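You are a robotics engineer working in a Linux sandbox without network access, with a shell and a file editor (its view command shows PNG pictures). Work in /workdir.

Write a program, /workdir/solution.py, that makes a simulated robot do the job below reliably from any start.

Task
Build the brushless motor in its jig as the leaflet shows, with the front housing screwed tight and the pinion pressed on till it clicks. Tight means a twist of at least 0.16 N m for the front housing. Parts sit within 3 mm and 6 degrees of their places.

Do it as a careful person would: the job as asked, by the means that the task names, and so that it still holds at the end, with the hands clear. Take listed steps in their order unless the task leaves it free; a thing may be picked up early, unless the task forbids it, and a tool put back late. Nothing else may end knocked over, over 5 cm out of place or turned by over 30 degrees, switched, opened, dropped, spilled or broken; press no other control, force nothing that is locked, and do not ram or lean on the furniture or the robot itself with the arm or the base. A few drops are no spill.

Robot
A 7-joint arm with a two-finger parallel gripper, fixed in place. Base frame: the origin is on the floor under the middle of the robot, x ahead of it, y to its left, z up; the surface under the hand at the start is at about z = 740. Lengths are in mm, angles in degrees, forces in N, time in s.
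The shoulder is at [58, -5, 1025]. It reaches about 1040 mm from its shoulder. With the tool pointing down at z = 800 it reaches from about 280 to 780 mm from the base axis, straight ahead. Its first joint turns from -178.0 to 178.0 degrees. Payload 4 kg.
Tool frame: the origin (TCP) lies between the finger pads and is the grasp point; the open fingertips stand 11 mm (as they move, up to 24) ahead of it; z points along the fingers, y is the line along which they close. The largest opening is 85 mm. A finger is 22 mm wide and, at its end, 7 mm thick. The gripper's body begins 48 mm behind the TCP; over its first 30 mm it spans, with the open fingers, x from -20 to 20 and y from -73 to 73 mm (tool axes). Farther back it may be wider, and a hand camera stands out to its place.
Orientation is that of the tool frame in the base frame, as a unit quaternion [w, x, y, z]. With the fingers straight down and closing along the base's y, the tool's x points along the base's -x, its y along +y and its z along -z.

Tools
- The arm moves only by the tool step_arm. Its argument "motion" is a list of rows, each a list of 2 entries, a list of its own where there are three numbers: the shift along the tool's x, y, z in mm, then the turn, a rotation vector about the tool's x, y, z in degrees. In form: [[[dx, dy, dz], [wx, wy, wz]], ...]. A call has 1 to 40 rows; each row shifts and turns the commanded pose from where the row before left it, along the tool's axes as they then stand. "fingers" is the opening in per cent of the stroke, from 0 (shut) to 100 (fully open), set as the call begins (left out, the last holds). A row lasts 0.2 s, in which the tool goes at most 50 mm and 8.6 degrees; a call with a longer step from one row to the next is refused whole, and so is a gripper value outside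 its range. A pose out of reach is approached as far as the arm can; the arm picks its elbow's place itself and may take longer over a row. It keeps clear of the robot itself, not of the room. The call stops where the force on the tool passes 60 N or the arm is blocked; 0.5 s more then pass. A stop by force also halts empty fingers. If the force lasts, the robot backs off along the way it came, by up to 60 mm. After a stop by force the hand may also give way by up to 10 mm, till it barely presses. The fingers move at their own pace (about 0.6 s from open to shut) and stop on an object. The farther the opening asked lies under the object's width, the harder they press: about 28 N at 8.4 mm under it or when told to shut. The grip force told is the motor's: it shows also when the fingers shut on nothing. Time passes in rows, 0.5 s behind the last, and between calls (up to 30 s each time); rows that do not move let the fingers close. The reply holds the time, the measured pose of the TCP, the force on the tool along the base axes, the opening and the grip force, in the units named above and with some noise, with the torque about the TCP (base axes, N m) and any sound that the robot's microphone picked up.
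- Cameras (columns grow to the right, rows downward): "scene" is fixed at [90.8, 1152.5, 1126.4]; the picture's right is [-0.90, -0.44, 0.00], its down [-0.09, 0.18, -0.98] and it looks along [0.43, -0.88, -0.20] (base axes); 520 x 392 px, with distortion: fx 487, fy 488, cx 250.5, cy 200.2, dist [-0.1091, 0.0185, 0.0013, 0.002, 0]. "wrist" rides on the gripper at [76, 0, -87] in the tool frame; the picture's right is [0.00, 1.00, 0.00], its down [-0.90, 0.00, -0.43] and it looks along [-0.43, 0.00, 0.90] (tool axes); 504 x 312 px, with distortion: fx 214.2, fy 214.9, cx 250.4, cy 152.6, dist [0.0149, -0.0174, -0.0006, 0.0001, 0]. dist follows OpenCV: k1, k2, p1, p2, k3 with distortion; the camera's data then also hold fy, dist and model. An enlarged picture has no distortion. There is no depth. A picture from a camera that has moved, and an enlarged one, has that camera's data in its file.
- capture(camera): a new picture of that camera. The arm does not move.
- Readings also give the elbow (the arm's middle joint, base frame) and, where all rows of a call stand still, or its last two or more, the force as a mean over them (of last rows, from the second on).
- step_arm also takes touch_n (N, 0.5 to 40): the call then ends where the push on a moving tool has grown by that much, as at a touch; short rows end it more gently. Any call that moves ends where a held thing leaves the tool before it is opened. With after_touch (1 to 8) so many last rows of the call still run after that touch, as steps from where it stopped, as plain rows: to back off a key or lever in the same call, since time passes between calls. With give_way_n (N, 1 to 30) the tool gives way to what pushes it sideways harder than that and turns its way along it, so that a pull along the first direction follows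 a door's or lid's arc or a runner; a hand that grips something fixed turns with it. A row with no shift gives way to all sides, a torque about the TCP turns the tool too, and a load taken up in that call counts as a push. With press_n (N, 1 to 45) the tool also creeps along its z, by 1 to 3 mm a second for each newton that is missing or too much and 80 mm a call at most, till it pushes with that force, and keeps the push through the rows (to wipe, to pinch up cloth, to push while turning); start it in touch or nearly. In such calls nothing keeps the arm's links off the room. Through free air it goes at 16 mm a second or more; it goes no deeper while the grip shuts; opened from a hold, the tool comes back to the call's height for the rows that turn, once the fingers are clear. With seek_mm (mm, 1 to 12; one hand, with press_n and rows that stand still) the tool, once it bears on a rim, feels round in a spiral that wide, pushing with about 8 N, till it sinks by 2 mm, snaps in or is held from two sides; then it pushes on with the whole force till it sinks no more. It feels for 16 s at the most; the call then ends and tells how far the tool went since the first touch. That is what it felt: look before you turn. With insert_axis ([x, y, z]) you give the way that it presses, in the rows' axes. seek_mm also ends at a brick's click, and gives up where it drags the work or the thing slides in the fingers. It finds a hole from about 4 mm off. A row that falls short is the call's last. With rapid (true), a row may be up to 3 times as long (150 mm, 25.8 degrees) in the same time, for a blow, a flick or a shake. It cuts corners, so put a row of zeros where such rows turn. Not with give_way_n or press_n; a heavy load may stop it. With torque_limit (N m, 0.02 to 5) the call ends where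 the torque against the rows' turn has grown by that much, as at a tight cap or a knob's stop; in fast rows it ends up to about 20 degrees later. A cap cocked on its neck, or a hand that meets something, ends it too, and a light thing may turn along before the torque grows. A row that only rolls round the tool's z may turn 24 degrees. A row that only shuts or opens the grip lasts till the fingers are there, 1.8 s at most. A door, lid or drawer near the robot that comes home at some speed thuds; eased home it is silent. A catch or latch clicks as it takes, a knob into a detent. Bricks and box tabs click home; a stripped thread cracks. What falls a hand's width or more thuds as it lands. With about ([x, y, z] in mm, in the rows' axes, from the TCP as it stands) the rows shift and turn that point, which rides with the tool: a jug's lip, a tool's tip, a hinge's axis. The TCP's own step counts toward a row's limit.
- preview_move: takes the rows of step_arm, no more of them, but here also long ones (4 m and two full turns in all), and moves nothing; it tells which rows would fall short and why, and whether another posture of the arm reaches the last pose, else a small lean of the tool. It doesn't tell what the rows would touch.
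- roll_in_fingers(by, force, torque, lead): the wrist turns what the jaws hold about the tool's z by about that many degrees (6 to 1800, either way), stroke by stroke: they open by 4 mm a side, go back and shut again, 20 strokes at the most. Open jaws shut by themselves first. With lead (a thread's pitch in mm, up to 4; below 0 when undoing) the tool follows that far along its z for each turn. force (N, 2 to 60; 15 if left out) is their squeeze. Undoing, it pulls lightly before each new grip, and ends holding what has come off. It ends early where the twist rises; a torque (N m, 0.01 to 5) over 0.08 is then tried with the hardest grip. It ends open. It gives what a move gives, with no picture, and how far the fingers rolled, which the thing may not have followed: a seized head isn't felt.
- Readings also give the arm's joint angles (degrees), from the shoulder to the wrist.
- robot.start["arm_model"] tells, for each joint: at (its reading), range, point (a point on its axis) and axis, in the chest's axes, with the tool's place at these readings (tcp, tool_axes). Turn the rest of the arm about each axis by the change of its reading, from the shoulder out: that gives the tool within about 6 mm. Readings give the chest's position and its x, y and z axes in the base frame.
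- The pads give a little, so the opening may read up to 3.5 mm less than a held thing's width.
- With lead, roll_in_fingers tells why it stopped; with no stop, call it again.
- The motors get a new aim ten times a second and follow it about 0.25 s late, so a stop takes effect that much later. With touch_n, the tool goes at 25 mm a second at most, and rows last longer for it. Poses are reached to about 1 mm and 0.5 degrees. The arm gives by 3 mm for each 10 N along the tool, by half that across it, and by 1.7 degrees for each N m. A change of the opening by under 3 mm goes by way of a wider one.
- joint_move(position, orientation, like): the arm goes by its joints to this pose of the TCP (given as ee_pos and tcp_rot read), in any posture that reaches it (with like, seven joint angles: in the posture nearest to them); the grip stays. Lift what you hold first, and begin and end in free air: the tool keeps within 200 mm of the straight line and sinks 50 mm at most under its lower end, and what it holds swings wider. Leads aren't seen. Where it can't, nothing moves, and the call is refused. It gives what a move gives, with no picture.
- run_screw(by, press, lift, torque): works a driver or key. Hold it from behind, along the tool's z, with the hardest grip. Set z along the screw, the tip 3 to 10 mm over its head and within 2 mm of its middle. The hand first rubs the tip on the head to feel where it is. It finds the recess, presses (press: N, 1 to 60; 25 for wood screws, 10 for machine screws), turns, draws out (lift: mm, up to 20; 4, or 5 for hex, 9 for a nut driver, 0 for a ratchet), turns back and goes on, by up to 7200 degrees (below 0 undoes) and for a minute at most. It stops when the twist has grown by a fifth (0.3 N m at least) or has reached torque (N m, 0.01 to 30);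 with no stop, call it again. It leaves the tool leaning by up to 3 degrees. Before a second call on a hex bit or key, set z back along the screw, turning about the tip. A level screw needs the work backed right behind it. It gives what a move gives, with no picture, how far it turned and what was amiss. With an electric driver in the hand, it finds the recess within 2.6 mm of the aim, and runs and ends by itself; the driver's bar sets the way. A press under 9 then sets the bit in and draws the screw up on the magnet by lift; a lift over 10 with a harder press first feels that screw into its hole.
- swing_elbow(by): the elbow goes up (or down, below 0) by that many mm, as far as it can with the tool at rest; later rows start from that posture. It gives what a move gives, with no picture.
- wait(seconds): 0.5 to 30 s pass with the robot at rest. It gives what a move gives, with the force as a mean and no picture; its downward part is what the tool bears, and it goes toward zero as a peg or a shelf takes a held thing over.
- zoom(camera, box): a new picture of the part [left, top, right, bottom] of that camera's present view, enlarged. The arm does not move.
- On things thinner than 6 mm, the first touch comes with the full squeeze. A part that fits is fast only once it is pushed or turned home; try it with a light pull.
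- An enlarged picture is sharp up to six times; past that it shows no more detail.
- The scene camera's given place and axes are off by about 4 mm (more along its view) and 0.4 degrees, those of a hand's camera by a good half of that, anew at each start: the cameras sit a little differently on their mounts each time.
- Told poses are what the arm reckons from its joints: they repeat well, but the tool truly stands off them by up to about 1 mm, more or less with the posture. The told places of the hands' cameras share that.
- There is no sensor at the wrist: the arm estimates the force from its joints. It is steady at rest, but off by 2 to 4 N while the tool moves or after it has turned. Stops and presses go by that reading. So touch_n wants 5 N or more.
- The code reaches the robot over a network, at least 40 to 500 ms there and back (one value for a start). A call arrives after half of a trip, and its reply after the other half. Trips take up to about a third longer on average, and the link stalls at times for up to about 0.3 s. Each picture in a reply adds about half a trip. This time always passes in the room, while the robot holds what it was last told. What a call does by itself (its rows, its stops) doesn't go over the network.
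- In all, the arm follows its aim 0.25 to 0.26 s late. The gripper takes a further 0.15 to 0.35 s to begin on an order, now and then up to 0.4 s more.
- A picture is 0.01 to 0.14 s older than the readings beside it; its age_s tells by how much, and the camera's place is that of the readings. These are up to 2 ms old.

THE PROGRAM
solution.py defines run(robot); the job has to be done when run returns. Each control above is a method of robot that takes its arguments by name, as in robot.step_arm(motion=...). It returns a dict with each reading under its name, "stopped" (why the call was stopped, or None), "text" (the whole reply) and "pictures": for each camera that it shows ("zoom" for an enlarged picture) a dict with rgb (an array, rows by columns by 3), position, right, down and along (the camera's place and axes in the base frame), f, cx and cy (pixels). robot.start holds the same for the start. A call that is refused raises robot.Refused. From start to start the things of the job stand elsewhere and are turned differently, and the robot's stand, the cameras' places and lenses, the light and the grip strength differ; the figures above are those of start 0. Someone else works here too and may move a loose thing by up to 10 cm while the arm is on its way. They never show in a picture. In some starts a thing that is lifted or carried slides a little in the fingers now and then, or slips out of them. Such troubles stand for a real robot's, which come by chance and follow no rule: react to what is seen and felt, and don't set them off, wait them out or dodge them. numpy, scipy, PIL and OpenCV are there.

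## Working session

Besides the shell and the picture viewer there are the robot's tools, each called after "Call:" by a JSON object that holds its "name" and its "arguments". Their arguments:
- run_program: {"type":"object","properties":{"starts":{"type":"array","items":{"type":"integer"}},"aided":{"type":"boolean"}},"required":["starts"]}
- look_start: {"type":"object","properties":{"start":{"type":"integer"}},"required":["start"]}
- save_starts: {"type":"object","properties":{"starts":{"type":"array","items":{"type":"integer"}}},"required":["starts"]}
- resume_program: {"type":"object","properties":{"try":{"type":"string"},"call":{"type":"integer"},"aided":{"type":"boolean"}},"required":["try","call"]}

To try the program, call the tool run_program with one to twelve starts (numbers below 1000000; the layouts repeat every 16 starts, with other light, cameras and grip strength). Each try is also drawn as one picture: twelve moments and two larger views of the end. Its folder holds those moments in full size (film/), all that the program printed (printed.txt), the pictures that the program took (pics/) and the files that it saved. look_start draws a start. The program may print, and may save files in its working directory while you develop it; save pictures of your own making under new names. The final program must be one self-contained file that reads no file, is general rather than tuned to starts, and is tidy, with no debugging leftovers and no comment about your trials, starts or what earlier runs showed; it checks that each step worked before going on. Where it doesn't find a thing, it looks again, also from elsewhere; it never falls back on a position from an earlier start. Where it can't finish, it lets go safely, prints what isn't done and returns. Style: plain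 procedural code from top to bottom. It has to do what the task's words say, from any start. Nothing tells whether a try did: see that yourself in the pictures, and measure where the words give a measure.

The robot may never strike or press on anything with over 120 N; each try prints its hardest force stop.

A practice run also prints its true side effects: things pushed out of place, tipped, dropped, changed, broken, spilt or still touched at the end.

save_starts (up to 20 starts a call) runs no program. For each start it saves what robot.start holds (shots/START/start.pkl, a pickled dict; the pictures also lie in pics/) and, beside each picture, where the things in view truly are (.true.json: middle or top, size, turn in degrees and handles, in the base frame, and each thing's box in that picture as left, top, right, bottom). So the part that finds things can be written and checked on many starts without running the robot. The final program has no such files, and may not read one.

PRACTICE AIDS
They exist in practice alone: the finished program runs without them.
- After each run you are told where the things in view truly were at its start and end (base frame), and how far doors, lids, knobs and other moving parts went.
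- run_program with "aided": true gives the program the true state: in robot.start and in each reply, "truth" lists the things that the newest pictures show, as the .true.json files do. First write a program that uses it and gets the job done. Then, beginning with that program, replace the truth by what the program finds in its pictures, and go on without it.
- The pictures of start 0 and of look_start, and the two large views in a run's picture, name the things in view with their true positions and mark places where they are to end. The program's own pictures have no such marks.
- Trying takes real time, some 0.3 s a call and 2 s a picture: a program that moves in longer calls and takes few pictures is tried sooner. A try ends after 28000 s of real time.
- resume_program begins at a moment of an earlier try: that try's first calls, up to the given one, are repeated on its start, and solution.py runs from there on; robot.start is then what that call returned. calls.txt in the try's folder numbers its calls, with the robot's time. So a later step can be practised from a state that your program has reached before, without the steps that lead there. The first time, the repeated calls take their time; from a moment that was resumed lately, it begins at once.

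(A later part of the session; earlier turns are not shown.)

```bash
cd /workdir && cat src/e_find.py src/f_plan.py
```

```text
# ---------------------------------------------------------------- finding things in pictures

COLOURS = ["green", "red", "blue", "copper", "brass", "black", "white", "plate"]
KEY_COLOUR = {"build": "blue", "sensor disc": "green", "stator": "copper", "rotor": "brass", "cooling fan": "white",
              "front housing": "blue", "heat sink": "red", "pinion": "brass"}
PLATE = np.array([50.0, 70.0, 19.0])
GOOD_FIT, SURE_FIT = 0.38, 0.55


def ramp(x, low, high):
    return np.clip((x - low) / (high - low), 0, 1)


def layers(view):
    """Maps from 0 to 1: edges in eight directions, then each of the COLOURS."""
    if view.layers is None:
        maps = []
        for a in np.arange(8, dtype=np.float32) * np.float32(np.pi / 8):
            g = edge_strength(view.slope_u, view.slope_v, np.cos(a), np.sin(a))
            maps.append(cv2.GaussianBlur(g * g / (g * g + 49), (0, 0), 0.7))
        hue, sat, val = cv2.split(cv2.cvtColor(view.rgb / 255, cv2.COLOR_RGB2HSV))
        hue = (hue + 30) % 360 - 30
        warmth = hue + 24 * sat
        maps += [ramp(abs(hue - 135), 50, 30) * ramp(sat, 0.15, 0.35),
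                 ramp(abs(hue), 16, 10) * ramp(sat, 0.3, 0.5),
                 ramp(abs(hue - 208), 30, 20) * ramp(sat, 0.45, 0.65) * ramp(val, 0.15, 0.3),
                 ramp(warmth, 43, 39) * ramp(hue, 8, 14) * ramp(sat, 0.25, 0.45) * ramp(val, 0.15, 0.3),
                 ramp(warmth, 50, 56) * ramp(hue, 75, 62) * ramp(sat, 0.4, 0.55),
                 ramp(val, 0.6, 0.3),
                 ramp(sat, 0.3, 0.15) * ramp(val, 0.25, 0.45),
                 ramp(abs(hue - 205), 35, 25) * ramp(sat, 0.12, 0.22)]
        view.layers = np.pad(np.array(maps, np.float32), ((0, 0), (1, 1), (1, 1)))
    return view.layers


def look_up(view, layer, pixels):
    u, v = np.moveaxis(np.clip(np.rint(pixels).astype(np.int32) + 1, 0, view.size + 1), -1, 0)
    return layers(view)[layer, v, u]


def blurred(view, point):
    """The view at about a millimetre to the pixel."""
    scale = pixel_size(view, point) / 0.9
    return view if scale > 0.85 else make_view(view.picture, view.tool_p, view.tool_R, view.width, scale)


def colour_match(part, view, others, offsets):
    """From 0 to 1, for each offset in the picture: how well the colours inside the outline fit the part."""
    reach = np.hypot(part.shape.radius, part.shape.height / 2)
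    grid = np.mgrid[-1:1:23j, -1:1:23j].reshape(2, -1).T * reach
    targets = middle(part) + grid @ view.axes[:, :2].T
    hits = ring_hits(part, view.eye, targets)
    near = hits.min(0)
    seen = np.isfinite(near)
    for thing in others:
        seen &= ring_hits(thing, view.eye, targets).min(0) > near
    points = view.eye + (targets - view.eye)[seen] * near[seen, None]
    colours = np.array(part.shape.colours)[hits.argmin(0)[seen]]
    shown = ~hidden_by_fingers(view, points)
    total, weight = np.zeros(len(offsets)), 1e-6
    for colour in set(colours[shown]) & set(COLOURS):
        pixels = project(view, points[shown & (colours == colour)])
        share = np.sqrt(len(pixels))
        pixels = pixels[::len(pixels) // 40 + 1]
        total += share * look_up(view, 8 + COLOURS.index(colour), pixels + offsets[:, None]).mean(1)
        weight += share
    return total / weight


def search(part, views, others, shifts):
    """The part at that one of the shifts where edges and colours fit best."""
    total = np.zeros(len(shifts))
    for view in views:
        points, normals, share = contour(part, view, others, False)
        if len(points) > 8:
            every = len(points) // 120 + 1
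            offsets = project(view, middle(part) + shifts) - project(view, middle(part))
            edges = look_up(view, direction(normals[::every]), project(view, points[::every]) + offsets[:, None]).mean(1)
            total += min(1, share / 0.6) * edges * (0.25 + 0.75 * colour_match(part, view, others, offsets))
    best = moved(part, shifts[total.argmax()])
    best.score = total.max() / len(views)
    return best


def grid(*axes):
    """All combinations of steps along the given (direction, steps) pairs."""
    return np.array([sum(c) for c in itertools.product(*[[np.multiply(d, s) for s in steps] for d, steps in axes])])


def depth_below_middle(part):
    a = part.R[2, 2]
    return max(r * np.sqrt(max(0, 1 - a * a)) - a * (z - part.shape.height / 2)
               for _, r, bottom, top in part.shape.rings for z in (bottom, top))


def resting_poses(name, place, careful):
    """The ways in which a loose part may lie on a surface at a place."""
    tilts = [(0, 1)]
    if name != "build":
        tilts += [(180, 1)] + [(17, 8)] * careful
        tilts += {"rotor": [(90, 36)], "sensor disc": [(128, 12)], "cooling fan": []}.get(name, [(90, 24 if careful else 12)])
    poses = []
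    for tilt, count in tilts:
        for a in np.linspace(0, 360, count, endpoint=False):
            part = body(name, place, turn(heading(a), tilt))
            poses.append(moved(part, place + depth_below_middle(part) * UP - middle(part)))
    return poses


def recognise(poses, views, others, shifts, spread=(6, 6, 6, 12, 12), tries=4):
    """The best fit to the views among the poses and shifts; its score says how good it is."""
    rough = [blurred(view, middle(poses[0])) for view in views]
    ranked = sorted((search(pose, rough, others, shifts) for pose in poses), key=lambda part: -part.score)
    fits = []
    for part in ranked[:tries]:
        if fits and part.score < 0.75 * ranked[0].score:
            break
        part = fit(part, rough, others, spread, (3.5, 2.5, 1.8))
        if rough[0] is not views[0]:
            part = fit(part, views, others, spread)
        colour = np.mean([colour_match(part, view, others, np.zeros((1, 2)))[0] for view in rough])
        part.score *= 0.4 + 0.6 * ramp(colour, 0.05, 0.5)
        fits.append(part)
    return max(fits, key=lambda part: part.score)


def colour_spots(name, view):
    """Places on the table where a view shows the telling colour of a part."""
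    maps, sigma = layers(view), SHAPES[name].radius / 1.6 / pixel_size(view, at_height(view.tool_p, TABLE))
    cue = cv2.GaussianBlur(maps[8 + COLOURS.index(KEY_COLOUR[name])], (0, 0), sigma)
    if name == "cooling fan":
        cue = 3 * cue * np.min([cv2.GaussianBlur(edges, (0, 0), sigma) for edges in maps[:8]], 0)
    peaks = np.argwhere((cue == cv2.dilate(cue, np.ones((25, 25)))) & (cue > 0.04))
    peaks = peaks[np.argsort(-cue[tuple(peaks.T)])]
    return on_plane(view, peaks[:, ::-1] - 1.0, TABLE + 0.7 * SHAPES[name].height)


def sightings(name, view, others, allowed):
    """What in a view from afar may be this part, with a score for each."""
    steps = np.arange(-26, 27, 2.0)
    shifts = grid(([1, 0, 0], steps), ([0, 1, 0], steps), (UP, [0 if name == "build" else 6]))
    spots = [spot for spot in colour_spots(name, view) if allowed(view, spot)][:4]
    return [recognise(resting_poses(name, at_height(spot, TABLE), False), [view], others, shifts, (4, 4, 4, 8, 8), 2)
            for spot in spots]


def colour_at(views, colour, points):
    """How much of a colour the views show at each of the points; nan where none shows it."""
    total, count = np.zeros(len(points)), np.zeros(len(points))
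    for view in views:
        seen = in_sight(view, points)
        total += seen * look_up(view, 8 + COLOURS.index(colour), project(view, points))
        count += seen
    return total / np.where(count, count, np.nan)


def contrast(views, colour, inside, outside):
    return np.nansum(colour_at(views, colour, inside) - colour_at(views, colour, outside)) / len(inside)


def plate_axes(jig, views):
    """The axes of the jig's plate: x across it and away from the robot, y along it."""
    t = np.linspace(-1, 1, 21)
    border = np.concatenate([np.stack([*pair, 0 * t], 1) for s in (-1, 1) for pair in ((t, s + 0 * t), (s + 0 * t, t))])
    out = bearing(jig.p - S.shoulder)

    def fits(R):
        inside, outside = ((border * (PLATE + rim) + PLATE[2] * UP) @ R.T + jig.p for rim in (-3, 5))
        return contrast(views, "plate", inside, outside)

    return max((turn(UP, out + a) for a in np.arange(-90, 90, 1.5)), key=fits)


def leaflet_foot(jig, axes, views):
    """A point on the line where the leaflet meets the table behind the jig, and the leaflet's axes."""
    def fits(foot):
        line = foot[0] + np.linspace(-170, 170, 60)[:, None] * foot[1][:, 1]
        return contrast(views, "white", line + 4 * foot[1] @ [0.47, 0, 0.88], line - 4 * foot[1][:, 0])

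    return max(((jig.p + d * axes[:, 0], turn(UP, a) @ axes) for d in np.arange(120, 230, 3.0)
                for a in np.arange(-10, 11, 2.0)), key=fits)


# ---------------------------------------------------------------- keeping clear

HAND_BOXES = np.array([[[-20, -50, -78], [20, 50, -48]], [[-38, -45, -160], [38, 45, -78]],
                       [[55, -18, -125], [100, 18, -78]], [[-62, -20, -125], [-30, 20, -75]],
                       [[30, -46, -180], [85, 46, -150]], [[-48, -48, -350], [48, 48, -150]]], float)
BOX_CORNERS = np.array(list(itertools.product((0, 1), repeat=3)))


def surface(part):
    """Points a few millimetres apart on the outside of a part."""
    points = []
    for inner, outer, bottom, top in part.shape.rings:
        a = np.linspace(0, 2 * np.pi, int(4 + 1.3 * outer), endpoint=False)
        circle = np.stack([np.cos(a), np.sin(a), 0 * a], 1)
        points += [outer * circle + z * UP for z in np.linspace(bottom, top, int((top - bottom) / 6) + 2)]
        points += [r * circle + z * UP for r in np.arange(inner, outer - 3, 7) for z in (bottom, top)]
    return np.concatenate(points) @ part.R.T + part.p


def obstacles(skip=None):
    """Points on all that stands on the table: the jig with its plate and knob, the parts, and what was bumped into."""
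    plate = grid(([1, 0, 0], np.linspace(-1, 1, 15) * PLATE[0]), ([0, 1, 0], np.linspace(-1, 1, 21) * PLATE[1]),
                 (UP, [PLATE[2]]))
    knob = grid(([1, 0, 0], [-8, 0, 8]), ([0, 1, 0], [-64, -56, -48, -40, 40, 48, 56, 64]), (UP, [38]))
    things = [surface(part) for name, part in S.things.items() if name != skip]
    return np.concatenate([np.concatenate([plate, knob]) @ S.jig_axes.T + S.things["jig"].p, *things, *S.bumps])


def leaflet_gap(points):
    foot, axes = S.leaflet
    x, y, z = ((points - foot) @ axes).T
    return np.maximum(0.47 * z - 0.88 * x, np.maximum(abs(y) - 240, z - 275))


def clearance(p, R, width, points, floor, held=None):
    """The least gap from the hand, and from a part held in it, to the points, the leaflet and the floor."""
    boxes = np.concatenate([finger_boxes(width), HAND_BOXES])
    corners = (boxes[:, :1] + BOX_CORNERS * (boxes[:, 1:] - boxes[:, :1])).reshape(-1, 3) @ R.T + p
    gap = min(leaflet_gap(corners).min(), corners[:, 2].min() - floor, corners[64:, 2].min() - TABLE - 9)
    local = (points[((points > corners.min(0) - 90) & (points < corners.max(0) + 90)).all(1)] - p) @ R
    near = local[(local[:, 2] < 45) & (abs(local[:, :2] - [20, 0]) < 100).all(1)]
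    if len(near):
        outside = np.maximum(boxes[:, :1] - near, near - boxes[:, 1:])
        gap = min(gap, (np.linalg.norm(np.maximum(outside, 0), axis=2) + np.minimum(outside.max(2), 0)).min())
    if held is not None:
        part = from_tool(held, p, R)
        gap = min(gap, middle(part)[2] - depth_below_middle(part) - floor,
                  leaflet_gap(middle(part)[None])[0] - np.hypot(part.shape.radius, part.shape.height / 2))
        if len(local):
            q = (local - middle(held)) @ held.R
            gap = min(gap, np.maximum(np.hypot(q[:, 0], q[:, 1]) - held.shape.radius,
                                      abs(q[:, 2]) - held.shape.height / 2).min())
    return gap


def to_tool(part, p, R):
    return body(part.name, (part.p - p) @ R, R.T @ part.R)


def from_tool(held, p, R):
    return body(held.name, p + R @ held.p, R @ held.R)


def strain(p, R):
    """A cost that grows as the arm nears its limits; infinite beyond them."""
    if not reachable(p, R):
        return np.inf
    q = posture(p, R)
    return sum(max(0, over) for over in ((abs(q[6]) - 135) / 4, (32 - q[3]) / 3, (q[5] - 100) / 2, (30 - q[5]) / 2,
                                         (abs(q[4]) - 60) / 5))


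def travel(p, R):
    """Takes the hand to a pose in free air, over whatever stands between."""
    points, start = obstacles(S.held and S.held.name), (S.aim_p, S.aim_R)

    def gap(pose):
        return clearance(*pose, S.width, points, TABLE + 12, S.held)

    wanted, routes = min(14, gap(start) - 1, gap((p, R)) - 1), []
    for height in [None, *np.arange(max(start[0][2], p[2]), TABLE + 330, 15)]:
        over = [] if height is None else [(within_reach(at_height(q, height), Q), Q) for q, Q in (start, (p, R))]
        corners = [start, *over, (p, R)]
        legs = [between(a, b, 15, 6, 12) for a, b in zip(corners, corners[1:])]
        crossing = min(gap(pose) for pose in legs[len(legs) // 2])
        margin = min([crossing - 14] + [gap(pose) - wanted for leg in legs[::2] for pose in leg[:-1]])
        routes.append((margin, corners))
        if margin >= 0:
            break
    corners = max(routes, key=lambda route: route[0])[1]
    for a, b in zip(corners, corners[1:]):
        if flat_distance(a[0], b[0]) < 25 and np.allclose(a[1], b[1], atol=0.05):
            arrived = np.linalg.norm(a[0] - b[0]) < 0.5 and b is not corners[-1] or move(*b)
        else:
            arrived = all(jump(within_reach(*pose), pose[1]) for pose in between(a, b, 140, 20, 360))
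        check_hold()
        if not arrived:
            raise Again("the hand was stopped on its way")


def check_hold():
    if S.held is not None and S.width < S.held_width - 3:
        part = from_tool(S.held, S.p, S.R)
        S.held = None
        S.things[part.name] = resting_poses(part.name, at_height(middle(part), TABLE), False)[0]
        raise Again(f"the {part.name} slipped out of the fingers")


# ---------------------------------------------------------------- planning a grasp

def step(width, low, catches, release, seat, landmark, lean=15):
    """How a part goes in. It is gripped over width, with the fingertips at the height low above its underside.

    The other heights are those of its underside above the foot of the jig: where it may catch on the way down,
    where it is let go and where it belongs. The landmark shows where to aim. The hand may lean by lean
    to the side where its camera still sees the part.
    """
    return SimpleNamespace(**locals())


STEPS = {
    "sensor disc": step(16, 9, [50], 42.5, 34, "jig"),
    "stator": step(35, 24, [50], 37, 38, "jig"),
    "rotor": step(5, 50, [76, 50], 43, 44, "stator", lean=62),
    "cooling fan": step(30, 0.5, [117.5], 84.5, 84, "stator"),
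    "front housing": step(45, 32, [65, 50], 48, 44, "jig"),
    "heat sink": step(58, 14, [100], 39.5, 37, "front housing"),
    "pinion": step(20, 6, [117.5], 103, 104, "front housing"),
}
IN_PLACE, PITCH = 2.2, 1.5
REVERSIBLE = ("stator", "heat sink")
LEANS = [0] + [s * a for a in (5, 10, 15, 22, 30, 38, 46, 54, 62, 75, 90, 105, 118, 126, 134, 142, 150) for s in (1, -1)]


def grips(part):
    """All tool poses that close on the sides of a part; lean is the angle between the fingers and its axis."""
    axis, job = part.R[:, 2], STEPS[part.name]
    floor = middle(part)[2] - depth_below_middle(part)
    level = unit(np.cross(UP, axis if angle(axis, UP) % 177 > 3 else part.p - S.shoulder))
    level = unit(level - axis * (level @ axis))
    widest = part.shape.rings[part.shape.rings[:, 1] == part.shape.radius]
    for y in (turn(axis, yaw) @ level for yaw in range(0, 360, 15)):
        for lean in LEANS if abs(y[2]) < (0.4 if abs(axis[2]) > 0.7 else 0.05) else ():
            z = turn(y, lean) @ -axis
            if z[2] > -0.5:
                continue
            R, cos, sin = np.array([np.cross(y, z), y, z]).T, abs(z @ axis), abs(np.sin(np.radians(lean)))
            width, height = job.width, job.low + 9 * cos + 11 * sin
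            if abs(lean) > 90:
                width, height = 2 * part.shape.radius, min(widest[:, 2:].mean(), 16)
            pad = part.p + height * axis
            back = max(0, floor + 1.2 - (pad[2] + 9 * z[2] - 11 * abs(R[2, 0]) - (width / 2 + 7) * abs(y[2]))) / -z[2]
            if back < 6 + 18 * sin * cos:
                yield SimpleNamespace(p=pad + z * (9 - back - tip_reach(width)), R=R, lean=lean, width=width, floor=floor)


def placings(held, base, tilt=0):
    """Tool poses, one for each yaw, that bring the underside of a held part to base, with its axis up but for tilt."""
    axis = held.R[:, 2]
    R = turn_onto(DOWN @ axis, UP) @ DOWN
    if tilt:
        R = turn(np.cross(R[:, 2], -UP), tilt) @ R
    for yaw in range(0, 360, 15):
        Q = turn(UP, bearing(base - S.shoulder) + yaw) @ R
        yield base - Q @ held.p, Q


def best_placing(held, width, base, rise, points, floor, tilt=0):
    """The cheapest of the placings that can be reached from rise above, as (cost, p, R).

    A part that is laid down had best lie across the arm, where the hand can lean toward its end.
    """
    options = [(np.inf, None, None)]
    for p, R in placings(held, base, tilt):
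        cost = max(strain(p, R), strain(p + rise * UP, R))
        gap = clearance(p, R, min(85, width + 8), points, floor) if cost < np.inf else 0
        if gap > 0.3:
            roll = abs(posture(p, R)[6] - S.reply["joint angles"][6])
            pointing = abs((R @ held.R[:, 2]) @ heading(bearing(base - S.shoulder)))
            options.append((cost + max(0, 12 - gap) + roll / 60 + 12 * pointing, p, R))
    return min(options, key=lambda option: option[0])


def built():
    return [S.things[name] for name in ["jig", *S.done]]


def top_of_build():
    return max(part.p[2] + part.shape.height for part in built())


def goes_straight_in(held, allowance):
    lean = np.degrees(np.arctan2(held.R[0, 2], -held.R[2, 2]))
    return -STEPS[held.name].lean - allowance < lean < 15 + allowance


def placing_in_jig(held, width):
    job, jig = STEPS[held.name], S.things["jig"]
    base = jig.p + max(job.release, job.seat) * UP
    return best_placing(held, width, base, top_of_build() + 14 - base[2], obstacles(held.name), TABLE)


def tilt_when_set_down(held, width):
    """How far from upright a held part must stay for the hand to keep off the table, and its underside's height."""
    laid = held.name == "rotor" and angle(held.R[:, 2], -UP) > 30
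    for tilt in range(90 * laid, 100, 4):
        p, R = next(placings(held, np.zeros(3), tilt))
        part = from_tool(held, p, R)
        lift = depth_below_middle(part) - middle(part)[2]
        away = at_height(S.shoulder, TABLE + lift)
        if R[2, 2] < -0.5 and clearance(p + away, R, min(85, width + 8), np.zeros((0, 3)), TABLE - 2) > 2:
            return tilt, lift
    return np.inf, 0


def plan_grasp(part):
    """The best grip on a part: one that takes it straight into the jig, or else one to stand it up elsewhere."""
    others, own = obstacles(part.name), surface(part)
    onward, best = {}, None
    for grip in grips(part):
        slant = angle(grip.R[:, 2], -UP)
        grip.cost = max(strain(grip.p, grip.R), strain(grip.p + 30 * UP, grip.R)) + slant / 6 + (slant / 15) ** 2
        if grip.cost == np.inf:
            continue
        if grip.lean not in onward:
            held = to_tool(part, grip.p, grip.R)
            cost = placing_in_jig(held, grip.width)[0] if goes_straight_in(held, 1) else np.inf
            onward[grip.lean] = min(cost, 60) / 3 + abs(grip.lean) / 2
            if cost == np.inf:
                tilt = tilt_when_set_down(held, grip.width)[0]
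                useful = tilt == 90 if part.name == "rotor" else tilt < max(20, angle(part.R[:, 2], UP) - 50)
                onward[grip.lean] = 40 + 2 * tilt + abs(grip.lean) / 6 if useful else np.inf
        grip.cost += onward[grip.lean] + abs(posture(grip.p, grip.R)[6] - S.reply["joint angles"][6]) / 60
        if grip.cost >= (best.cost if best else np.inf):
            continue
        gaps = []
        for grip.opening in (min(85, grip.width + 16), grip.width + 8):
            way = [grip.p - back * grip.R[:, 2] for back in (0, 20, 45)]
            fits = min(clearance(p, grip.R, grip.opening, own, -np.inf) for p in way) > 0.5
            gaps.append(min(clearance(p, grip.R, grip.opening, others, -np.inf) for p in way) if fits else -1)
            if gaps[-1] > 5:
                break
        grip.cost += 2 * max(0, 12 - gaps[-1]) + 8 * max(0, 4 - gaps[-1]) + 4 * (len(gaps) - 1)
        if gaps[-1] > 0.5 and grip.cost < (best.cost if best else np.inf):
            best = grip
    return best


def free_spots(name, near):
    """Bare places on the table in front of the jig where a part can be stood, the nearest first."""
    points, room = obstacles(name), SHAPES[name].radius + 22
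    patch = grid(([1, 0, 0], np.arange(-room, room, 2)), ([0, 1, 0], np.arange(-room, room, 2)))
    spots = grid(([1, 0, 0], np.arange(-200, 41, 30)), ([0, 1, 0], np.arange(-330, 331, 30))) @ S.jig_axes.T
    for spot in sorted(spots + S.things["jig"].p, key=lambda spot: flat_distance(spot, near)):
        views = [view for view in S.survey if in_sight(view, spot + patch[::37]).all()]
        if views and 420 < flat_distance(spot, S.shoulder) < 640 and np.hypot(*(points - spot)[:, :2].T).min() > room + 15:
            pixels = project(views[-1], spot + patch)
            if (look_up(views[-1], np.arange(8)[:, None], pixels).max(0) > 0.4).mean() < 0.004:
                yield spot
```

```bash
cd /workdir && cat src/g_job.py src/dev.py
```

```text
# ---------------------------------------------------------------- looking

def picture_of_box(box):
    reply = S.robot.zoom(camera="wrist", box=[int(round(edge)) for edge in box])
    return make_view(reply["pictures"]["zoom"], S.p, S.R, S.width)


def picture_of(points, margin):
    """An enlarged picture from the hand's camera that takes in the points with a margin (mm) round them."""
    lens = S.lens
    camera = SimpleNamespace(eye=S.p + S.R @ lens.eye, axes=S.R @ lens.axes, f=lens.f, centre=lens.centre)
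    pixels, pad = project(camera, points), margin / pixel_size(camera, points.mean(0))
    low, high = pixels.min(0) - pad, pixels.max(0) + pad
    half = np.clip(((high - low) / lens.size).max(), 1 / 6, 1) * lens.size / 2
    centre = np.clip((low + high) / 2, half, lens.size - half)
    return picture_of_box([*(centre - half), *(centre + half)])


def look_down_on(point, height, inward=0, rolls=(-90, 90, -45, 45, 0)):
    """Holds the hand over a point, inward toward the robot, and at least height above it."""
    points, now = obstacles(), S.reply["joint angles"][6]
    out = heading(bearing(point - S.shoulder))
    options = []
    for rise, roll in itertools.product((0, 25, 50, 80, 120), rolls):
        R = tool_pose(point, roll)
        p = within_reach(point + (height + rise) * UP - 10 * R[:, 0] + 15 * out, R) - (15 + inward) * out
        short = max(0, 16 - clearance(p, R, S.width, points, TABLE + 12, S.held))
        options.append((strain(p, R) + 5 * short + rise / 6 + abs(roll - now) / 45, p, R))
    travel(*min(options, key=lambda option: option[0])[1:])


def look_twice(points, margin):
    """Two pictures of the points from places a hand's width apart."""
    centre, top, views = points.mean(0), points[:, 2].max(), []
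    for inward in (0, 85)[::1 if flat_distance(S.p, centre) < 40 else -1]:
        look_down_on(at_height(centre, top), max(60, TABLE + 130 - top), inward)
        views.append(picture_of(points, margin))
    return views


def survey_from(azimuth, radius=570):
    p = at_height(S.shoulder + radius * heading(azimuth), TABLE + 300)
    if "jig" in S.things:
        travel(p, tool_pose(p, -90))
    elif not jump(p, tool_pose(p, -90)):
        raise Stuck("the hand can't get over the table")
    S.survey.append(picture_of_box(np.tile(S.lens.size, 2) * [1 / 6, 0, 5 / 6, 2 / 3]))
    return S.survey[-1]


def on_the_table(view, spot):
    ray = spot + np.linspace(0, 0.8, 30)[:, None] * (view.eye - spot)
    return (300 < flat_distance(spot, S.shoulder) < 920 and not hidden_by_fingers(view, spot[None])[0]
            and (S.leaflet is None or leaflet_gap(ray).min() > -4))


def candidates(name, views):
    """Where a loose part may be, the likeliest first."""
    seen = [part for view in views for part in sightings(name, view, (), on_the_table) if part.score > 0.3]
    taken, found = [middle(part) for other, part in S.things.items() if other != name], []
    for part in sorted(seen, key=lambda part: -part.score):
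        if all(flat_distance(middle(part), place) > 16 for place in taken):
            taken.append(middle(part))
            found.append(part)
    return found


def whole_build():
    """The jig and the parts in it as one thing."""
    levels = {"jig": 0, **{name: STEPS[name].seat for name in S.done}}
    SHAPES["build"] = make_shape([(*ring[:2], *(ring[2:] + level), colour) for name, level in levels.items()
                                  for ring, colour in zip(SHAPES[name].rings, SHAPES[name].colours)])
    return "build"


def find_jig(first):
    """Sweeps to both sides from a bearing till the jig shows on its plate; gives the place of its foot."""
    corners = grid(([1, 0, 0], [-32, 32]), ([0, 1, 0], [-32, 32]), (UP, [PLATE[2]]))
    for azimuth in sorted(first + np.arange(-198, 200, 18), key=lambda a: abs(a - first) + abs(a) / 3):
        if abs(azimuth) < 105:
            view = survey_from(azimuth)
            for jig in sorted(sightings(whole_build(), view, (), on_the_table), key=lambda jig: -jig.score):
                if jig.score > 0.33 and np.nansum(colour_at([view], "plate", jig.p + corners)) > 1.5:
                    return at_height(jig.p, TABLE)
    raise Stuck("the jig is nowhere to be seen")


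def survey():
    """Finds the jig, the leaflet behind it and the parts round it."""
    jig = body("jig", find_jig(bearing(S.p - S.shoulder)))
    out = bearing(jig.p - S.shoulder)
    for offset in np.arange(-48, 49, 16) * (1 if bearing(S.p - S.shoulder) < out else -1):
        survey_from(out + offset + 4)
    S.jig_axes = plate_axes(jig, S.survey)
    S.leaflet = leaflet_foot(jig, S.jig_axes, S.survey)
    S.things["jig"] = jig
    found = [part for name in STEPS for part in candidates(name, S.survey)[:3]]
    for part in sorted(found, key=lambda part: -part.score):
        if part.name not in S.things and all(flat_distance(middle(part), middle(p)) > 16 for p in S.things.values()):
            S.things[part.name] = part


def shift_build(shift):
    for part in built():
        part.p = part.p + shift * [1, 1, 0]


def check_jig():
    """Makes sure of where the jig stands, and finds it anew if it has been moved."""
    steps = np.arange(-15, 16, 1.5)
    shifts = grid(([1, 0, 0], steps), ([0, 1, 0], steps))
    others = lambda: [from_tool(S.held, S.p, S.R)] if S.held else []
    for _ in range(3):
        build = body(whole_build(), S.things["jig"].p)
        look_down_on(build.p, build.shape.height + 110, 45)
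        view = picture_of(surface(build), 20)
        seen = recognise([moved(build, dz * UP) for dz in (0, -4, 4)], [view], others(), shifts, (3, 3, 1, 0.01, 0.01))
        if seen.score > GOOD_FIT:
            return shift_build(seen.p - build.p)
        shift_build(find_jig(bearing(build.p - S.shoulder) + 4) - build.p)
        S.jig_axes = plate_axes(S.things["jig"], S.survey[-1:])
    raise Stuck("the jig can't be made out")


def measure_jig():
    """Looks at the empty jig from three sides, which also tells how the camera truly sits on the hand."""
    steps = np.arange(-14, 15.0)
    shifts = grid(([1, 0, 0], steps), ([0, 1, 0], steps))
    for _ in range(3):
        jig, views = S.things["jig"], []
        for roll in (-120, 0, 120):
            look_down_on(jig.p, 135, rolls=[roll])
            views.append(picture_of(surface(jig), 14))
        poses = [moved(jig, dz * UP) for dz in (-6, -3, 0, 3, 6)]
        sights = [recognise(poses, [view], (), shifts, (3, 3, 3, 0.01, 0.01)) for view in views]
        if min(sight.score for sight in sights) > GOOD_FIT + 0.07:
            S.things["jig"] = calibrate(sights, views)
            for view in S.survey:
                mount(view, S.mount)
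            return
        check_jig()
    raise Stuck("the jig can't be made out")


def inspect(name, place, levels=(0,)):
    """Looks closely for a part near a place, resting at one of the levels above the table; None if it isn't there."""
    shape, steps = SHAPES[name], np.arange(-15, 16, 1.5)
    reach = max(shape.radius, shape.height / 2)
    frame = grid(([1, 0, 0], [-reach, reach]), ([0, 1, 0], [-reach, reach]), (UP, [levels[0], levels[-1] + shape.height]))
    shifts = grid(([1, 0, 0], steps), ([0, 1, 0], steps), (UP, [-8, -4, 0, 4, 9]))
    for _ in range(2):
        foot = at_height(place, TABLE)
        views = look_twice(foot + frame, 12)
        poses = [pose for level in levels for pose in resting_poses(name, foot + (level + 8) * UP, True)]
        part = recognise(poses, views, built(), shifts, tries=6)
        place = middle(part)
        if part.score > SURE_FIT or part.score < GOOD_FIT - 0.1 or flat_distance(place, foot) < 10:
            break
    if part.score < GOOD_FIT:
        return None
    if name in REVERSIBLE and part.R[2, 2] < 0:
        part = moved(part, 0, turn(part.R[:, 0], 180))
    for axis in (UP, heading(bearing(part.R[:, 2]))):
        if angle(part.R[:, 2], axis) < 2.5:
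            part = fit(moved(part, 0, turn_onto(part.R[:, 2], axis)), views, built(), (2, 2, 2, 0.01, 0.01), (1, 0.7))
    S.things[name] = part
    return part


def locate(name):
    """Finds a part: where it was last, then round there, on the jig, and at last all over the table."""
    jig, last = S.things["jig"], S.things.get(name)
    on_jig = np.arange(15, top_of_build() - TABLE + 10, 18)
    last = last and middle(last)
    if last is not None:
        near_jig = flat_distance(last, jig.p) < 45
        part = inspect(name, last, on_jig if near_jig else (0,))
        if part:
            return part
        del S.things[name]
    centre = jig.p if last is None else last
    out, home = bearing(centre - S.shoulder), bearing(jig.p - S.shoulder)
    rounds = [[(out + 4, 570)], [(out - 10, 570), (out + 18, 570)],
              [(home + a, 600) for a in range(-56, 65, 15)], [(home + a, 400) for a in range(66, -67, -22)]]
    for stations in rounds:
        views = [survey_from(np.clip(azimuth, -110, 110), radius) for azimuth, radius in stations]
        for guess in [part for part in candidates(name, views)[:3] if part.score > 0.38 or len(stations) > 2]:
            close = flat_distance(middle(guess), jig.p) < 90
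            part = inspect(name, middle(guess), (0, 18) if close else (0,))
            if part:
                return part
    part = inspect(name, jig.p, on_jig)
    if part:
        return part
    raise Stuck(f"the {name} is nowhere to be seen")


def find_again(part, view, others, spread):
    """Fits a part that should be about where it is expected; searches a little if it isn't."""
    seen = fit(part, [view], others, spread)
    if seen.score < SURE_FIT:
        steps = np.arange(-7, 8.0)
        shifts = grid(([1, 0, 0], steps), ([0, 1, 0], steps))
        seen = max(seen, recognise([part], [view], others, shifts, spread), key=lambda p: p.score)
    return seen


# ---------------------------------------------------------------- handling

def open_and_leave(opening):
    """Lets go and draws the fingers back till they are clear of what they held."""
    part = from_tool(S.held, S.p, S.R)
    S.things[part.name], S.held = part, None
    set_fingers(opening)
    back = max(0, tip_reach(S.width) - ((surface(part) - S.p) @ S.R[:, 2]).min())
    move(S.aim_p - min(back + 12, 60) * S.aim_R[:, 2], step=8)


def pick(part, grip):
    """Grips a part and lifts it clear."""
    name, along = part.name, grip.R[:, 2]
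    offset = grip.p - middle(part)
    back = np.clip(tip_reach(grip.width) - ((surface(part) - grip.p) @ along).min() + 14, 25, 60)
    if abs(S.width - grip.opening) > 2:
        set_fingers(grip.opening)
    travel(grip.p - back * along, grip.R)
    for stage in ("above", "around"):
        part = find_again(part, picture_of(surface(part), 8), built(), (3, 3, 0.1, 0.1, 0.1))
        if part.score < GOOD_FIT:
            move(grip.p - back * along, step=8)
            raise Again(f"the {name} is no longer where it was")
        S.things[name], goal = part, middle(part) + offset
        if stage == "around":
            settle(at_height(goal, max(goal[2], S.p[2])))
            break
        settle(goal - back * along)
        if not move(goal, step=3, touch_n=7):
            short = (goal - S.p) @ along
            move(S.p - (1.2 if short < 2 else back) * along, step=4)
            if short >= 2:
                tips = [[0, side * (grip.opening / 2 + 4), tip_reach(grip.opening) - short] for side in (-1, 1)]
                S.bumps.append(goal + np.array(tips) @ grip.R.T)
                raise Again(f"the fingers met something beside the {name}")
    set_fingers(0)
    if not -4 < S.width - grip.width < 2:
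        set_fingers(grip.opening)
        move(S.aim_p - back * along, step=8)
        raise Again(f"the fingers didn't close on the {name}")
    held = to_tool(part, S.p, S.R)
    S.held = moved(held, middle(held) * [0, -1, 0], turn_onto(held.R[:, 2], held.R[:, 2] * [1, 0, 1]))
    S.held_width = S.width
    start, in_jig = S.aim_p, flat_distance(part.p, S.things["jig"].p) < 12
    rise = top_of_build() + 8 - part.p[2] if in_jig else 0
    lifted = move(start + max(22, rise) * UP, step=2 if in_jig else 4, touch_n=8)
    check_hold()
    if not lifted and S.p[2] < start[2] + 12:
        move(start, step=2)
        open_and_leave(grip.opening)
        raise Again(f"the {name} is held fast")


def see_hold(view):
    """Checks how the part lies in the fingers, and follows it if it has slid; False if it can't be made out."""
    part = from_tool(S.held, S.p, S.R)
    ray, side = unit(middle(part) - view.eye), S.R[:, 1]
    across = np.cross(side, ray)
    seen = fit(part, [view], (), (2, 1, 0.05, 0.4, 0.4), axes=np.array([across, side, ray]).T)
    swings = (0, -4, 4) if angle(S.R[:, 2], -UP) < 20 else (0, -4, 4, -9, 9, -16, 16, -25, 25)
    pads = S.p + (tip_reach(S.width) - 9) * S.R[:, 2] - middle(part)
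    poses = [moved(part, pads - turn(side, a) @ pads - drop * UP, turn(side, a)) for drop in range(1, 22, 4) for a in swings]
    shifts = grid((UP, np.arange(-2, 2.1, 0.8)), (side, [-0.7, 0, 0.7]))
    slid = recognise(poses, [view], (), shifts, (0.5, 0.5, 2, 1.5, 1.5))
    if slid.score > seen.score + (0.06 if abs((middle(seen) - middle(part)) @ across) < 0.8 else -0.03):
        seen = slid
    if seen.score < GOOD_FIT:
        return False
    S.held = to_tool(seen, S.p, S.R)
    return True


def set_down():
    """Stands the held part on a bare place on the table, as upright as the hand allows."""
    name = S.held.name
    tilt, lift = tilt_when_set_down(S.held, S.width)
    points = obstacles(name)
    for spot in free_spots(name, S.p):
        cost, p, R = best_placing(S.held, S.width, spot + lift * UP, 50, points, TABLE - 2, min(tilt, 96))
        if cost < 25:
            break
    else:
        raise Stuck(f"there is no room to put the {name} down")
    travel(p + 45 * UP, R)
    move(p + 20 * UP, step=8, touch_n=8)
    move(p - 4 * UP, step=1.5, touch_n=6)
    check_hold()
    move(S.p + 0.8 * UP)
    open_and_leave(min(85, S.width + 12))


def over_target(target, level):
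    """The tool pose that holds the part upright with its underside at a level over the target."""
    R = turn_onto(S.aim_R @ S.held.R[:, 2], UP) @ S.aim_R
    return at_height(target, S.things["jig"].p[2] + level) - R @ S.held.p, R


def held_level():
    return (S.p + S.R @ S.held.p)[2] - S.things["jig"].p[2]


def lower_to(level):
    """Lowers the held part till it is at a level or bears on something."""
    move(S.aim_p + (level - held_level()) * UP, step=2, touch_n=7)
    check_hold()
    return held_level() < level + 3


def feel_for_hole():
    down = S.R.T @ -UP
    note(S.robot.step_arm(motion=[STILL] * 2, press_n=9, seek_mm=4, insert_axis=down.tolist()))
    check_hold()


def aim_over_jig():
    """Holds the part over the build and sees both in one picture; gives where to put it, or None if the hold is bad."""
    name = S.held.name
    job, jig = STEPS[name], S.things["jig"]
    cost, p, R = placing_in_jig(S.held, S.width)
    if cost == np.inf or not goes_straight_in(S.held, 8):
        return None
    beside = 45 * heading(bearing(R @ (S.held.p - S.lens.eye))) * (angle(R[:, 2], -UP) < 25)
    travel(within_reach(p + beside + (top_of_build() + 14 - (p + R @ S.held.p)[2]) * UP, R), R)
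    landmark = S.things[job.landmark]
    view = picture_of(np.concatenate([surface(from_tool(S.held, S.p, S.R)), surface(landmark)]), 5)
    if not see_hold(view):
        return None
    others = [part for part in built() if part is not landmark] + [from_tool(S.held, S.p, S.R)]
    seen = find_again(landmark, view, others, (2, 2, 0.05, 0.01, 0.01))
    if seen.score < GOOD_FIT:
        raise Again("the jig isn't where it was")
    aim = jig.p
    if name == "cooling fan":
        aim = S.things["rotor"].p + S.things["rotor"].R[:, 2] * SHAPES["rotor"].height
    return aim + seen.p - landmark.p


def insert():
    """Lowers the held part into the jig and lets go; False, and it is still held, if it won't go in."""
    job, foot = STEPS[S.held.name], S.things["jig"].p[2]
    for _ in range(3):
        target = aim_over_jig()
        if target is None:
            break
        move(*over_target(target, max(held_level(), top_of_build() + 14 - foot)), step=8)
        settle(*over_target(target, top_of_build() + 6 - foot))
        if held_level() > job.catches[0] + 8 and lower_to(job.catches[0] + 3):
            settle(*over_target(target, job.catches[0] + 3))
        for catch in job.catches:
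            if not lower_to(max(job.release, catch - 7)):
                feel_for_hole()
        for _ in range(3):
            if held_level() < job.release + 1 or lower_to(job.release):
                break
        if held_level() < job.catches[0] - 4:
            if S.reply["stopped"]:
                move(S.p + 0.8 * UP)
            open_and_leave(min(85, S.width + 12))
            return True
        move(S.p + (top_of_build() + 14 - foot - held_level()) * UP, step=4)
        check_hold()
    return False


# ---------------------------------------------------------------- the steps in the jig

def look_at_build(name, level):
    """Measures the build anew, and the part that should be at a level in it; None if that isn't there."""
    part = body(name, S.things["jig"].p + level * UP)
    landmark = S.things["front housing" if "front housing" in S.done else "jig"]
    views = look_twice(np.concatenate([surface(part), surface(landmark)]), 6)
    others = [thing for thing in built() if thing is not landmark]
    seen = fit(landmark, views, others + [part], (2, 2, 0.05, 0.01, 0.01))
    if seen.score > GOOD_FIT:
        shift_build(seen.p - landmark.p)
        part.p = S.things["jig"].p + level * UP
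    steps = np.arange(-2, 2.1, 1.0)
    shifts = grid(([1, 0, 0], steps), ([0, 1, 0], steps), (UP, np.arange(-2, 14.0)))
    part = max(fit(part, views, built(), (1, 1, 2, 2, 2)), recognise([part], views, built(), shifts, (1, 1, 2, 2, 2)),
               key=lambda part: part.score)
    if part.score < GOOD_FIT:
        return None
    S.things[name] = part
    return part


def height_over_seat(part):
    """How far a part stands above its seat; infinite if it is askew or beside it."""
    jig = S.things["jig"]
    if part is None or flat_distance(middle(part), jig.p) > 2.5 or angle(part.R[:, 2], UP) > 5:
        return np.inf
    return part.p[2] - jig.p[2] - STEPS[part.name].seat


def upright_pose(p, width, name):
    """Fingers straight down at p, rolled so that the hand is clear and the wrist has room."""
    points, now = obstacles(name), S.reply["joint angles"][6]
    return max((tool_pose(p, roll) for roll in sorted(range(-120, 121, 30), key=lambda roll: abs(roll - now))),
               key=lambda R: min(10, round(clearance(p, R, width, points, TABLE))))


def push_home(part, force):
    """Presses on top of a part with the shut fingers."""
    p = part.p + part.R[:, 2] * part.shape.height + tip_reach(0) * UP
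    set_fingers(0)
    travel(p + 16 * UP, upright_pose(p, 0, part.name))
    settle(p + 3 * UP)
    note(S.robot.step_arm(motion=[STILL] * 12, press_n=force))
    move(at_height(S.p, p[2] + 20), step=6)


def reach_round(housing, roll):
    """Brings the open fingers down round the housing where it stands on the build."""
    job = STEPS[housing.name]
    p = at_height(housing.p, housing.p[2] + job.low + tip_reach(job.width))
    set_fingers(job.width + 14)
    travel(p + 45 * UP, tool_pose(p, roll))
    seen = find_again(housing, picture_of(surface(housing), 6), built(), (2, 2, 0.1, 0.1, 0.1))
    p = at_height(middle(seen), p[2])
    if seen.score < GOOD_FIT or not move(p + 5 * UP, step=4, touch_n=7):
        raise Again("the front housing isn't where it was")
    settle(p)


def screw(housing, degrees):
    """Turns the housing on its thread, till the twist rises; below 0 undoes it."""
    reach_round(housing, 0)
    for _ in range(4 if degrees > 0 else 1):
        if note(S.robot.roll_in_fingers(by=degrees, lead=np.sign(degrees) * PITCH, torque=0.22, force=20))["stopped"]:
            break
    set_fingers(STEPS[housing.name].width + 14)
    move(S.p + 45 * UP, step=8)


def twist_check(housing):
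    """Twists the housing on with the hardest grip; True once it stands still while the fingers slide round it."""
    def look():
        return fit(housing, [picture_of(surface(housing), 5)], built(), (1, 1, 0.5, 0.1, 0.1))

    reach_round(housing, 45)
    after = look()
    for _ in range(5):
        set_fingers(0)
        note(S.robot.step_arm(motion=[[[0, 0, 0], [0, 0, 2]]] * 10, torque_limit=0.6))
        set_fingers(STEPS[housing.name].width + 14)
        before, after = after, look()
        turned = (bearing(before.R[:, 0]) - bearing(after.R[:, 0]) + 20) % 60 - 20
        tight = turned < 3 and min(before.score, after.score) > GOOD_FIT
        if tight:
            break
    move(S.p + 45 * UP, step=8)
    return tight


def screw_tight(housing):
    """Screws the housing down till it is seen to be home and tight; False if its thread doesn't take."""
    for _ in range(3):
        screw(housing, 1200)
        housing = look_at_build(housing.name, STEPS[housing.name].seat)
        if housing is None:
            raise Again("the front housing isn't where it was")
        if height_over_seat(housing) < IN_PLACE and twist_check(housing):
            return True
    if height_over_seat(housing) < IN_PLACE:
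        raise Stuck("the front housing doesn't get tight")
    screw(housing, -720)
    return False


def finish(part):
    """Does what a part needs once it is in the jig; True when it is home."""
    if part.name == "front housing":
        return height_over_seat(part) < 7.5 and screw_tight(part)
    if part.name == "pinion" and "snap" not in S.sounds and height_over_seat(part) < 12:
        for force in (15, 25, 40):
            push_home(part, force)
            if "snap" in S.sounds:
                break
        part = look_at_build(part.name, STEPS[part.name].seat)
    return abs(height_over_seat(part)) < IN_PLACE


def recover():
    """After a mishap: takes the hand straight up and makes sure of the jig."""
    move(within_reach(at_height(S.p, max(S.p[2], TABLE + 200)), S.R), step=10)
    check_hold()
    check_jig()


def install(name):
    """Works on one part till it is seen to be home, from wherever it is found."""
    job, part, troubled = STEPS[name], None, False
    S.sounds, S.bumps = "", []
    for _ in range(12):
        try:
            if troubled:
                recover()
            troubled = False
            if S.held is None:
                part = part or locate(name)
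                if finish(part):
                    return
                part = S.things[name]
                grip = plan_grasp(part)
                if grip is not None:
                    pick(part, grip)
                elif flat_distance(middle(part), S.things["jig"].p) < 8:
                    push_home(part, 8)
                else:
                    raise Stuck(f"there is no way to grip the {name}")
            if S.held is None or insert():
                part = look_at_build(name, job.release + 1 if name == "front housing" else job.seat)
            else:
                set_down()
                part = None
        except Again as trouble:
            print(f"{trouble}; looking again")
            part, troubled = None, True
    raise Stuck(f"the {name} doesn't go into its place")


def clear_hand():
    """Puts down whatever is still held and takes the hand up and away."""
    try:
        if S.held is not None:
            set_down()
    except (Again, Stuck) as trouble:
        print(trouble)
    if S.held is not None:
        move(at_height(S.p, TABLE), step=3, touch_n=6)
        open_and_leave(min(85, S.width + 12))
    p = at_height(S.p, max(S.p[2], TABLE + 260))
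    move(within_reach(p, S.R), step=15)


def run(robot):
    start = robot.start
    S.robot, S.sounds, S.held, S.leaflet, S.mount = robot, "", None, None, np.zeros(6)
    S.things, S.done, S.survey, S.bumps = {}, [], [], []
    S.shoulder = np.array(start["chest position"], float) + [60, 0, 0]
    note(start)
    first = make_view(start["pictures"]["wrist"], S.p, S.R, S.width)
    S.lens = SimpleNamespace(eye=(first.eye - S.p) @ S.R, axes=S.R.T @ first.axes, f=first.f, centre=first.centre,
                             size=first.size)
    try:
        survey()
        measure_jig()
        for name in STEPS:
            install(name)
            S.done.append(name)
            print(f"the {name} is in place")
    except (Again, Stuck, robot.Refused) as trouble:
        print(f"{trouble}. Not done: {', '.join(name for name in STEPS if name not in S.done)}")
    clear_hand()


# ======== development only
import pickle, time, traceback, functools
_L = open('dev.txt', 'w')
_V = []
_T = {}
def dl(*a):
    print('%6.1f' % S.reply['time_s'], *a, file=_L, flush=True)
def _fmt(x):
    if isinstance(x, SimpleNamespace) and hasattr(x, 'shape'):
        t = _T.get(x.name)
        e = '' if t is None or not hasattr(x, 'score') or abs(x.p[2]) < 300 else ' err%s t%d y%d' % ((middle(x) - t['centre'] - (x.name == 'jig') * 0).round(1).tolist(), t.get('tilt', 0), t.get('yaw', 0))
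        return '<%s %s tilt %.1f s %.2f%s>' % (x.name, middle(x).round(1).tolist(), angle(x.R[:, 2], UP), x.score, e)
    if isinstance(x, SimpleNamespace) and hasattr(x, 'opening'):
        return '<grip lean %d slant %.0f roll %.0f open %d cost %.0f>' % (x.lean, angle(x.R[:, 2], -UP), posture(x.p, x.R)[6], x.opening, x.cost)
    if isinstance(x, SimpleNamespace): return '<>'
    if isinstance(x, np.ndarray): return str(x.round(1).tolist()) if x.size <= 6 else '[..]'
    if isinstance(x, (list, tuple)): return '[' + ','.join(_fmt(y) for y in x[:3]) + ']'
    if isinstance(x, (float, np.floating)): return '%.2f' % x
    return str(x)
def _wrap(name, args=True):
    f = globals()[name]
    @functools.wraps(f)
    def g(*a, **k):
        t = time.process_time()
        try:
            r = f(*a, **k)
        except Exception as e:
            dl(name, 'RAISED', repr(e)); raise
        dl(name, _fmt(a[0]) if args and a else '', '->', _fmt(r), '(%.1fs)' % (time.process_time() - t) if time.process_time() - t > 1.5 else '', ('held ' + _fmt(S.held) + ' world ' + _fmt(from_tool(S.held, S.p, S.R))) if S.held is not None and name in ('see_hold', 'pick') else '')
        return r
    globals()[name] = g
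for _n in ['inspect', 'plan_grasp', 'find_again', 'see_hold', 'look_at_build', 'lower_to', 'feel_for_hole', 'set_down', 'twist_check', 'push_home', 'screw_tight', 'screw', 'candidates', 'find_jig', 'check_jig', 'aim_over_jig']:
    _wrap(_n)
for _n in ['pick', 'insert', 'calibrate', 'leaflet_foot']:
    _wrap(_n, False)
class _Robot:
    def __init__(s, r): s.r = r; s.start = r.start; s.Refused = r.Refused; s.n = 0
    def __getattr__(s, name):
        def call(**k):
            s.n += 1
            r = getattr(s.r, name)(**k)
            for t in r.get('truth') or []: _T[{'motor jig': 'jig', 'brass pinion': 'pinion'}.get(t['name'], t['name'])] = t
            extra = [l for l in r['text'].split('\n') if l.split(':')[0] not in ('time_s', 'ee_pos', 'tcp_rot', 'contact_force', 'moment', 'grip_width', 'finger_force', 'joint angles', 'elbow', "joints allow a turn about the tool's z of", 'chest position', 'chest axes', 'mean force')]
            if name == 'zoom':
                _V.append(dict(n=s.n, pic=r['pictures']['zoom'], p=S.p, R=S.R, width=S.width, truth=r.get('truth'), mount=S.mount.copy(), held=S.held and (S.held.name, S.held.p, S.held.R), things={k: (v.p.copy(), v.R.copy()) for k, v in S.things.items()}, done=list(S.done)))
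                dl('   #%d zoom %d' % (s.n, len(_V) - 1))
            elif extra or 'touch_n' in k or 'press_n' in k or 'fingers' in k or 'torque_limit' in k:
                dl('   #%d' % s.n, name, {a: b for a, b in k.items() if a not in ('motion', 'like', 'orientation')}, r['ee_pos'], 'F', r['contact_force'], 'Mz', r['moment'][2], 'w', r['grip_width'], r['finger_force'], 'q', np.round(r['joint angles']).astype(int).tolist(), *extra)
            return r
        return call
_run = run
def run(robot):
    try:
        _run(_Robot(robot))
    except Exception:
        print(traceback.format_exc()[-900:])
    finally:
        dl('mount', S.mount.round(2))
        pickle.dump(_V, open('log.pkl', 'wb'))
```

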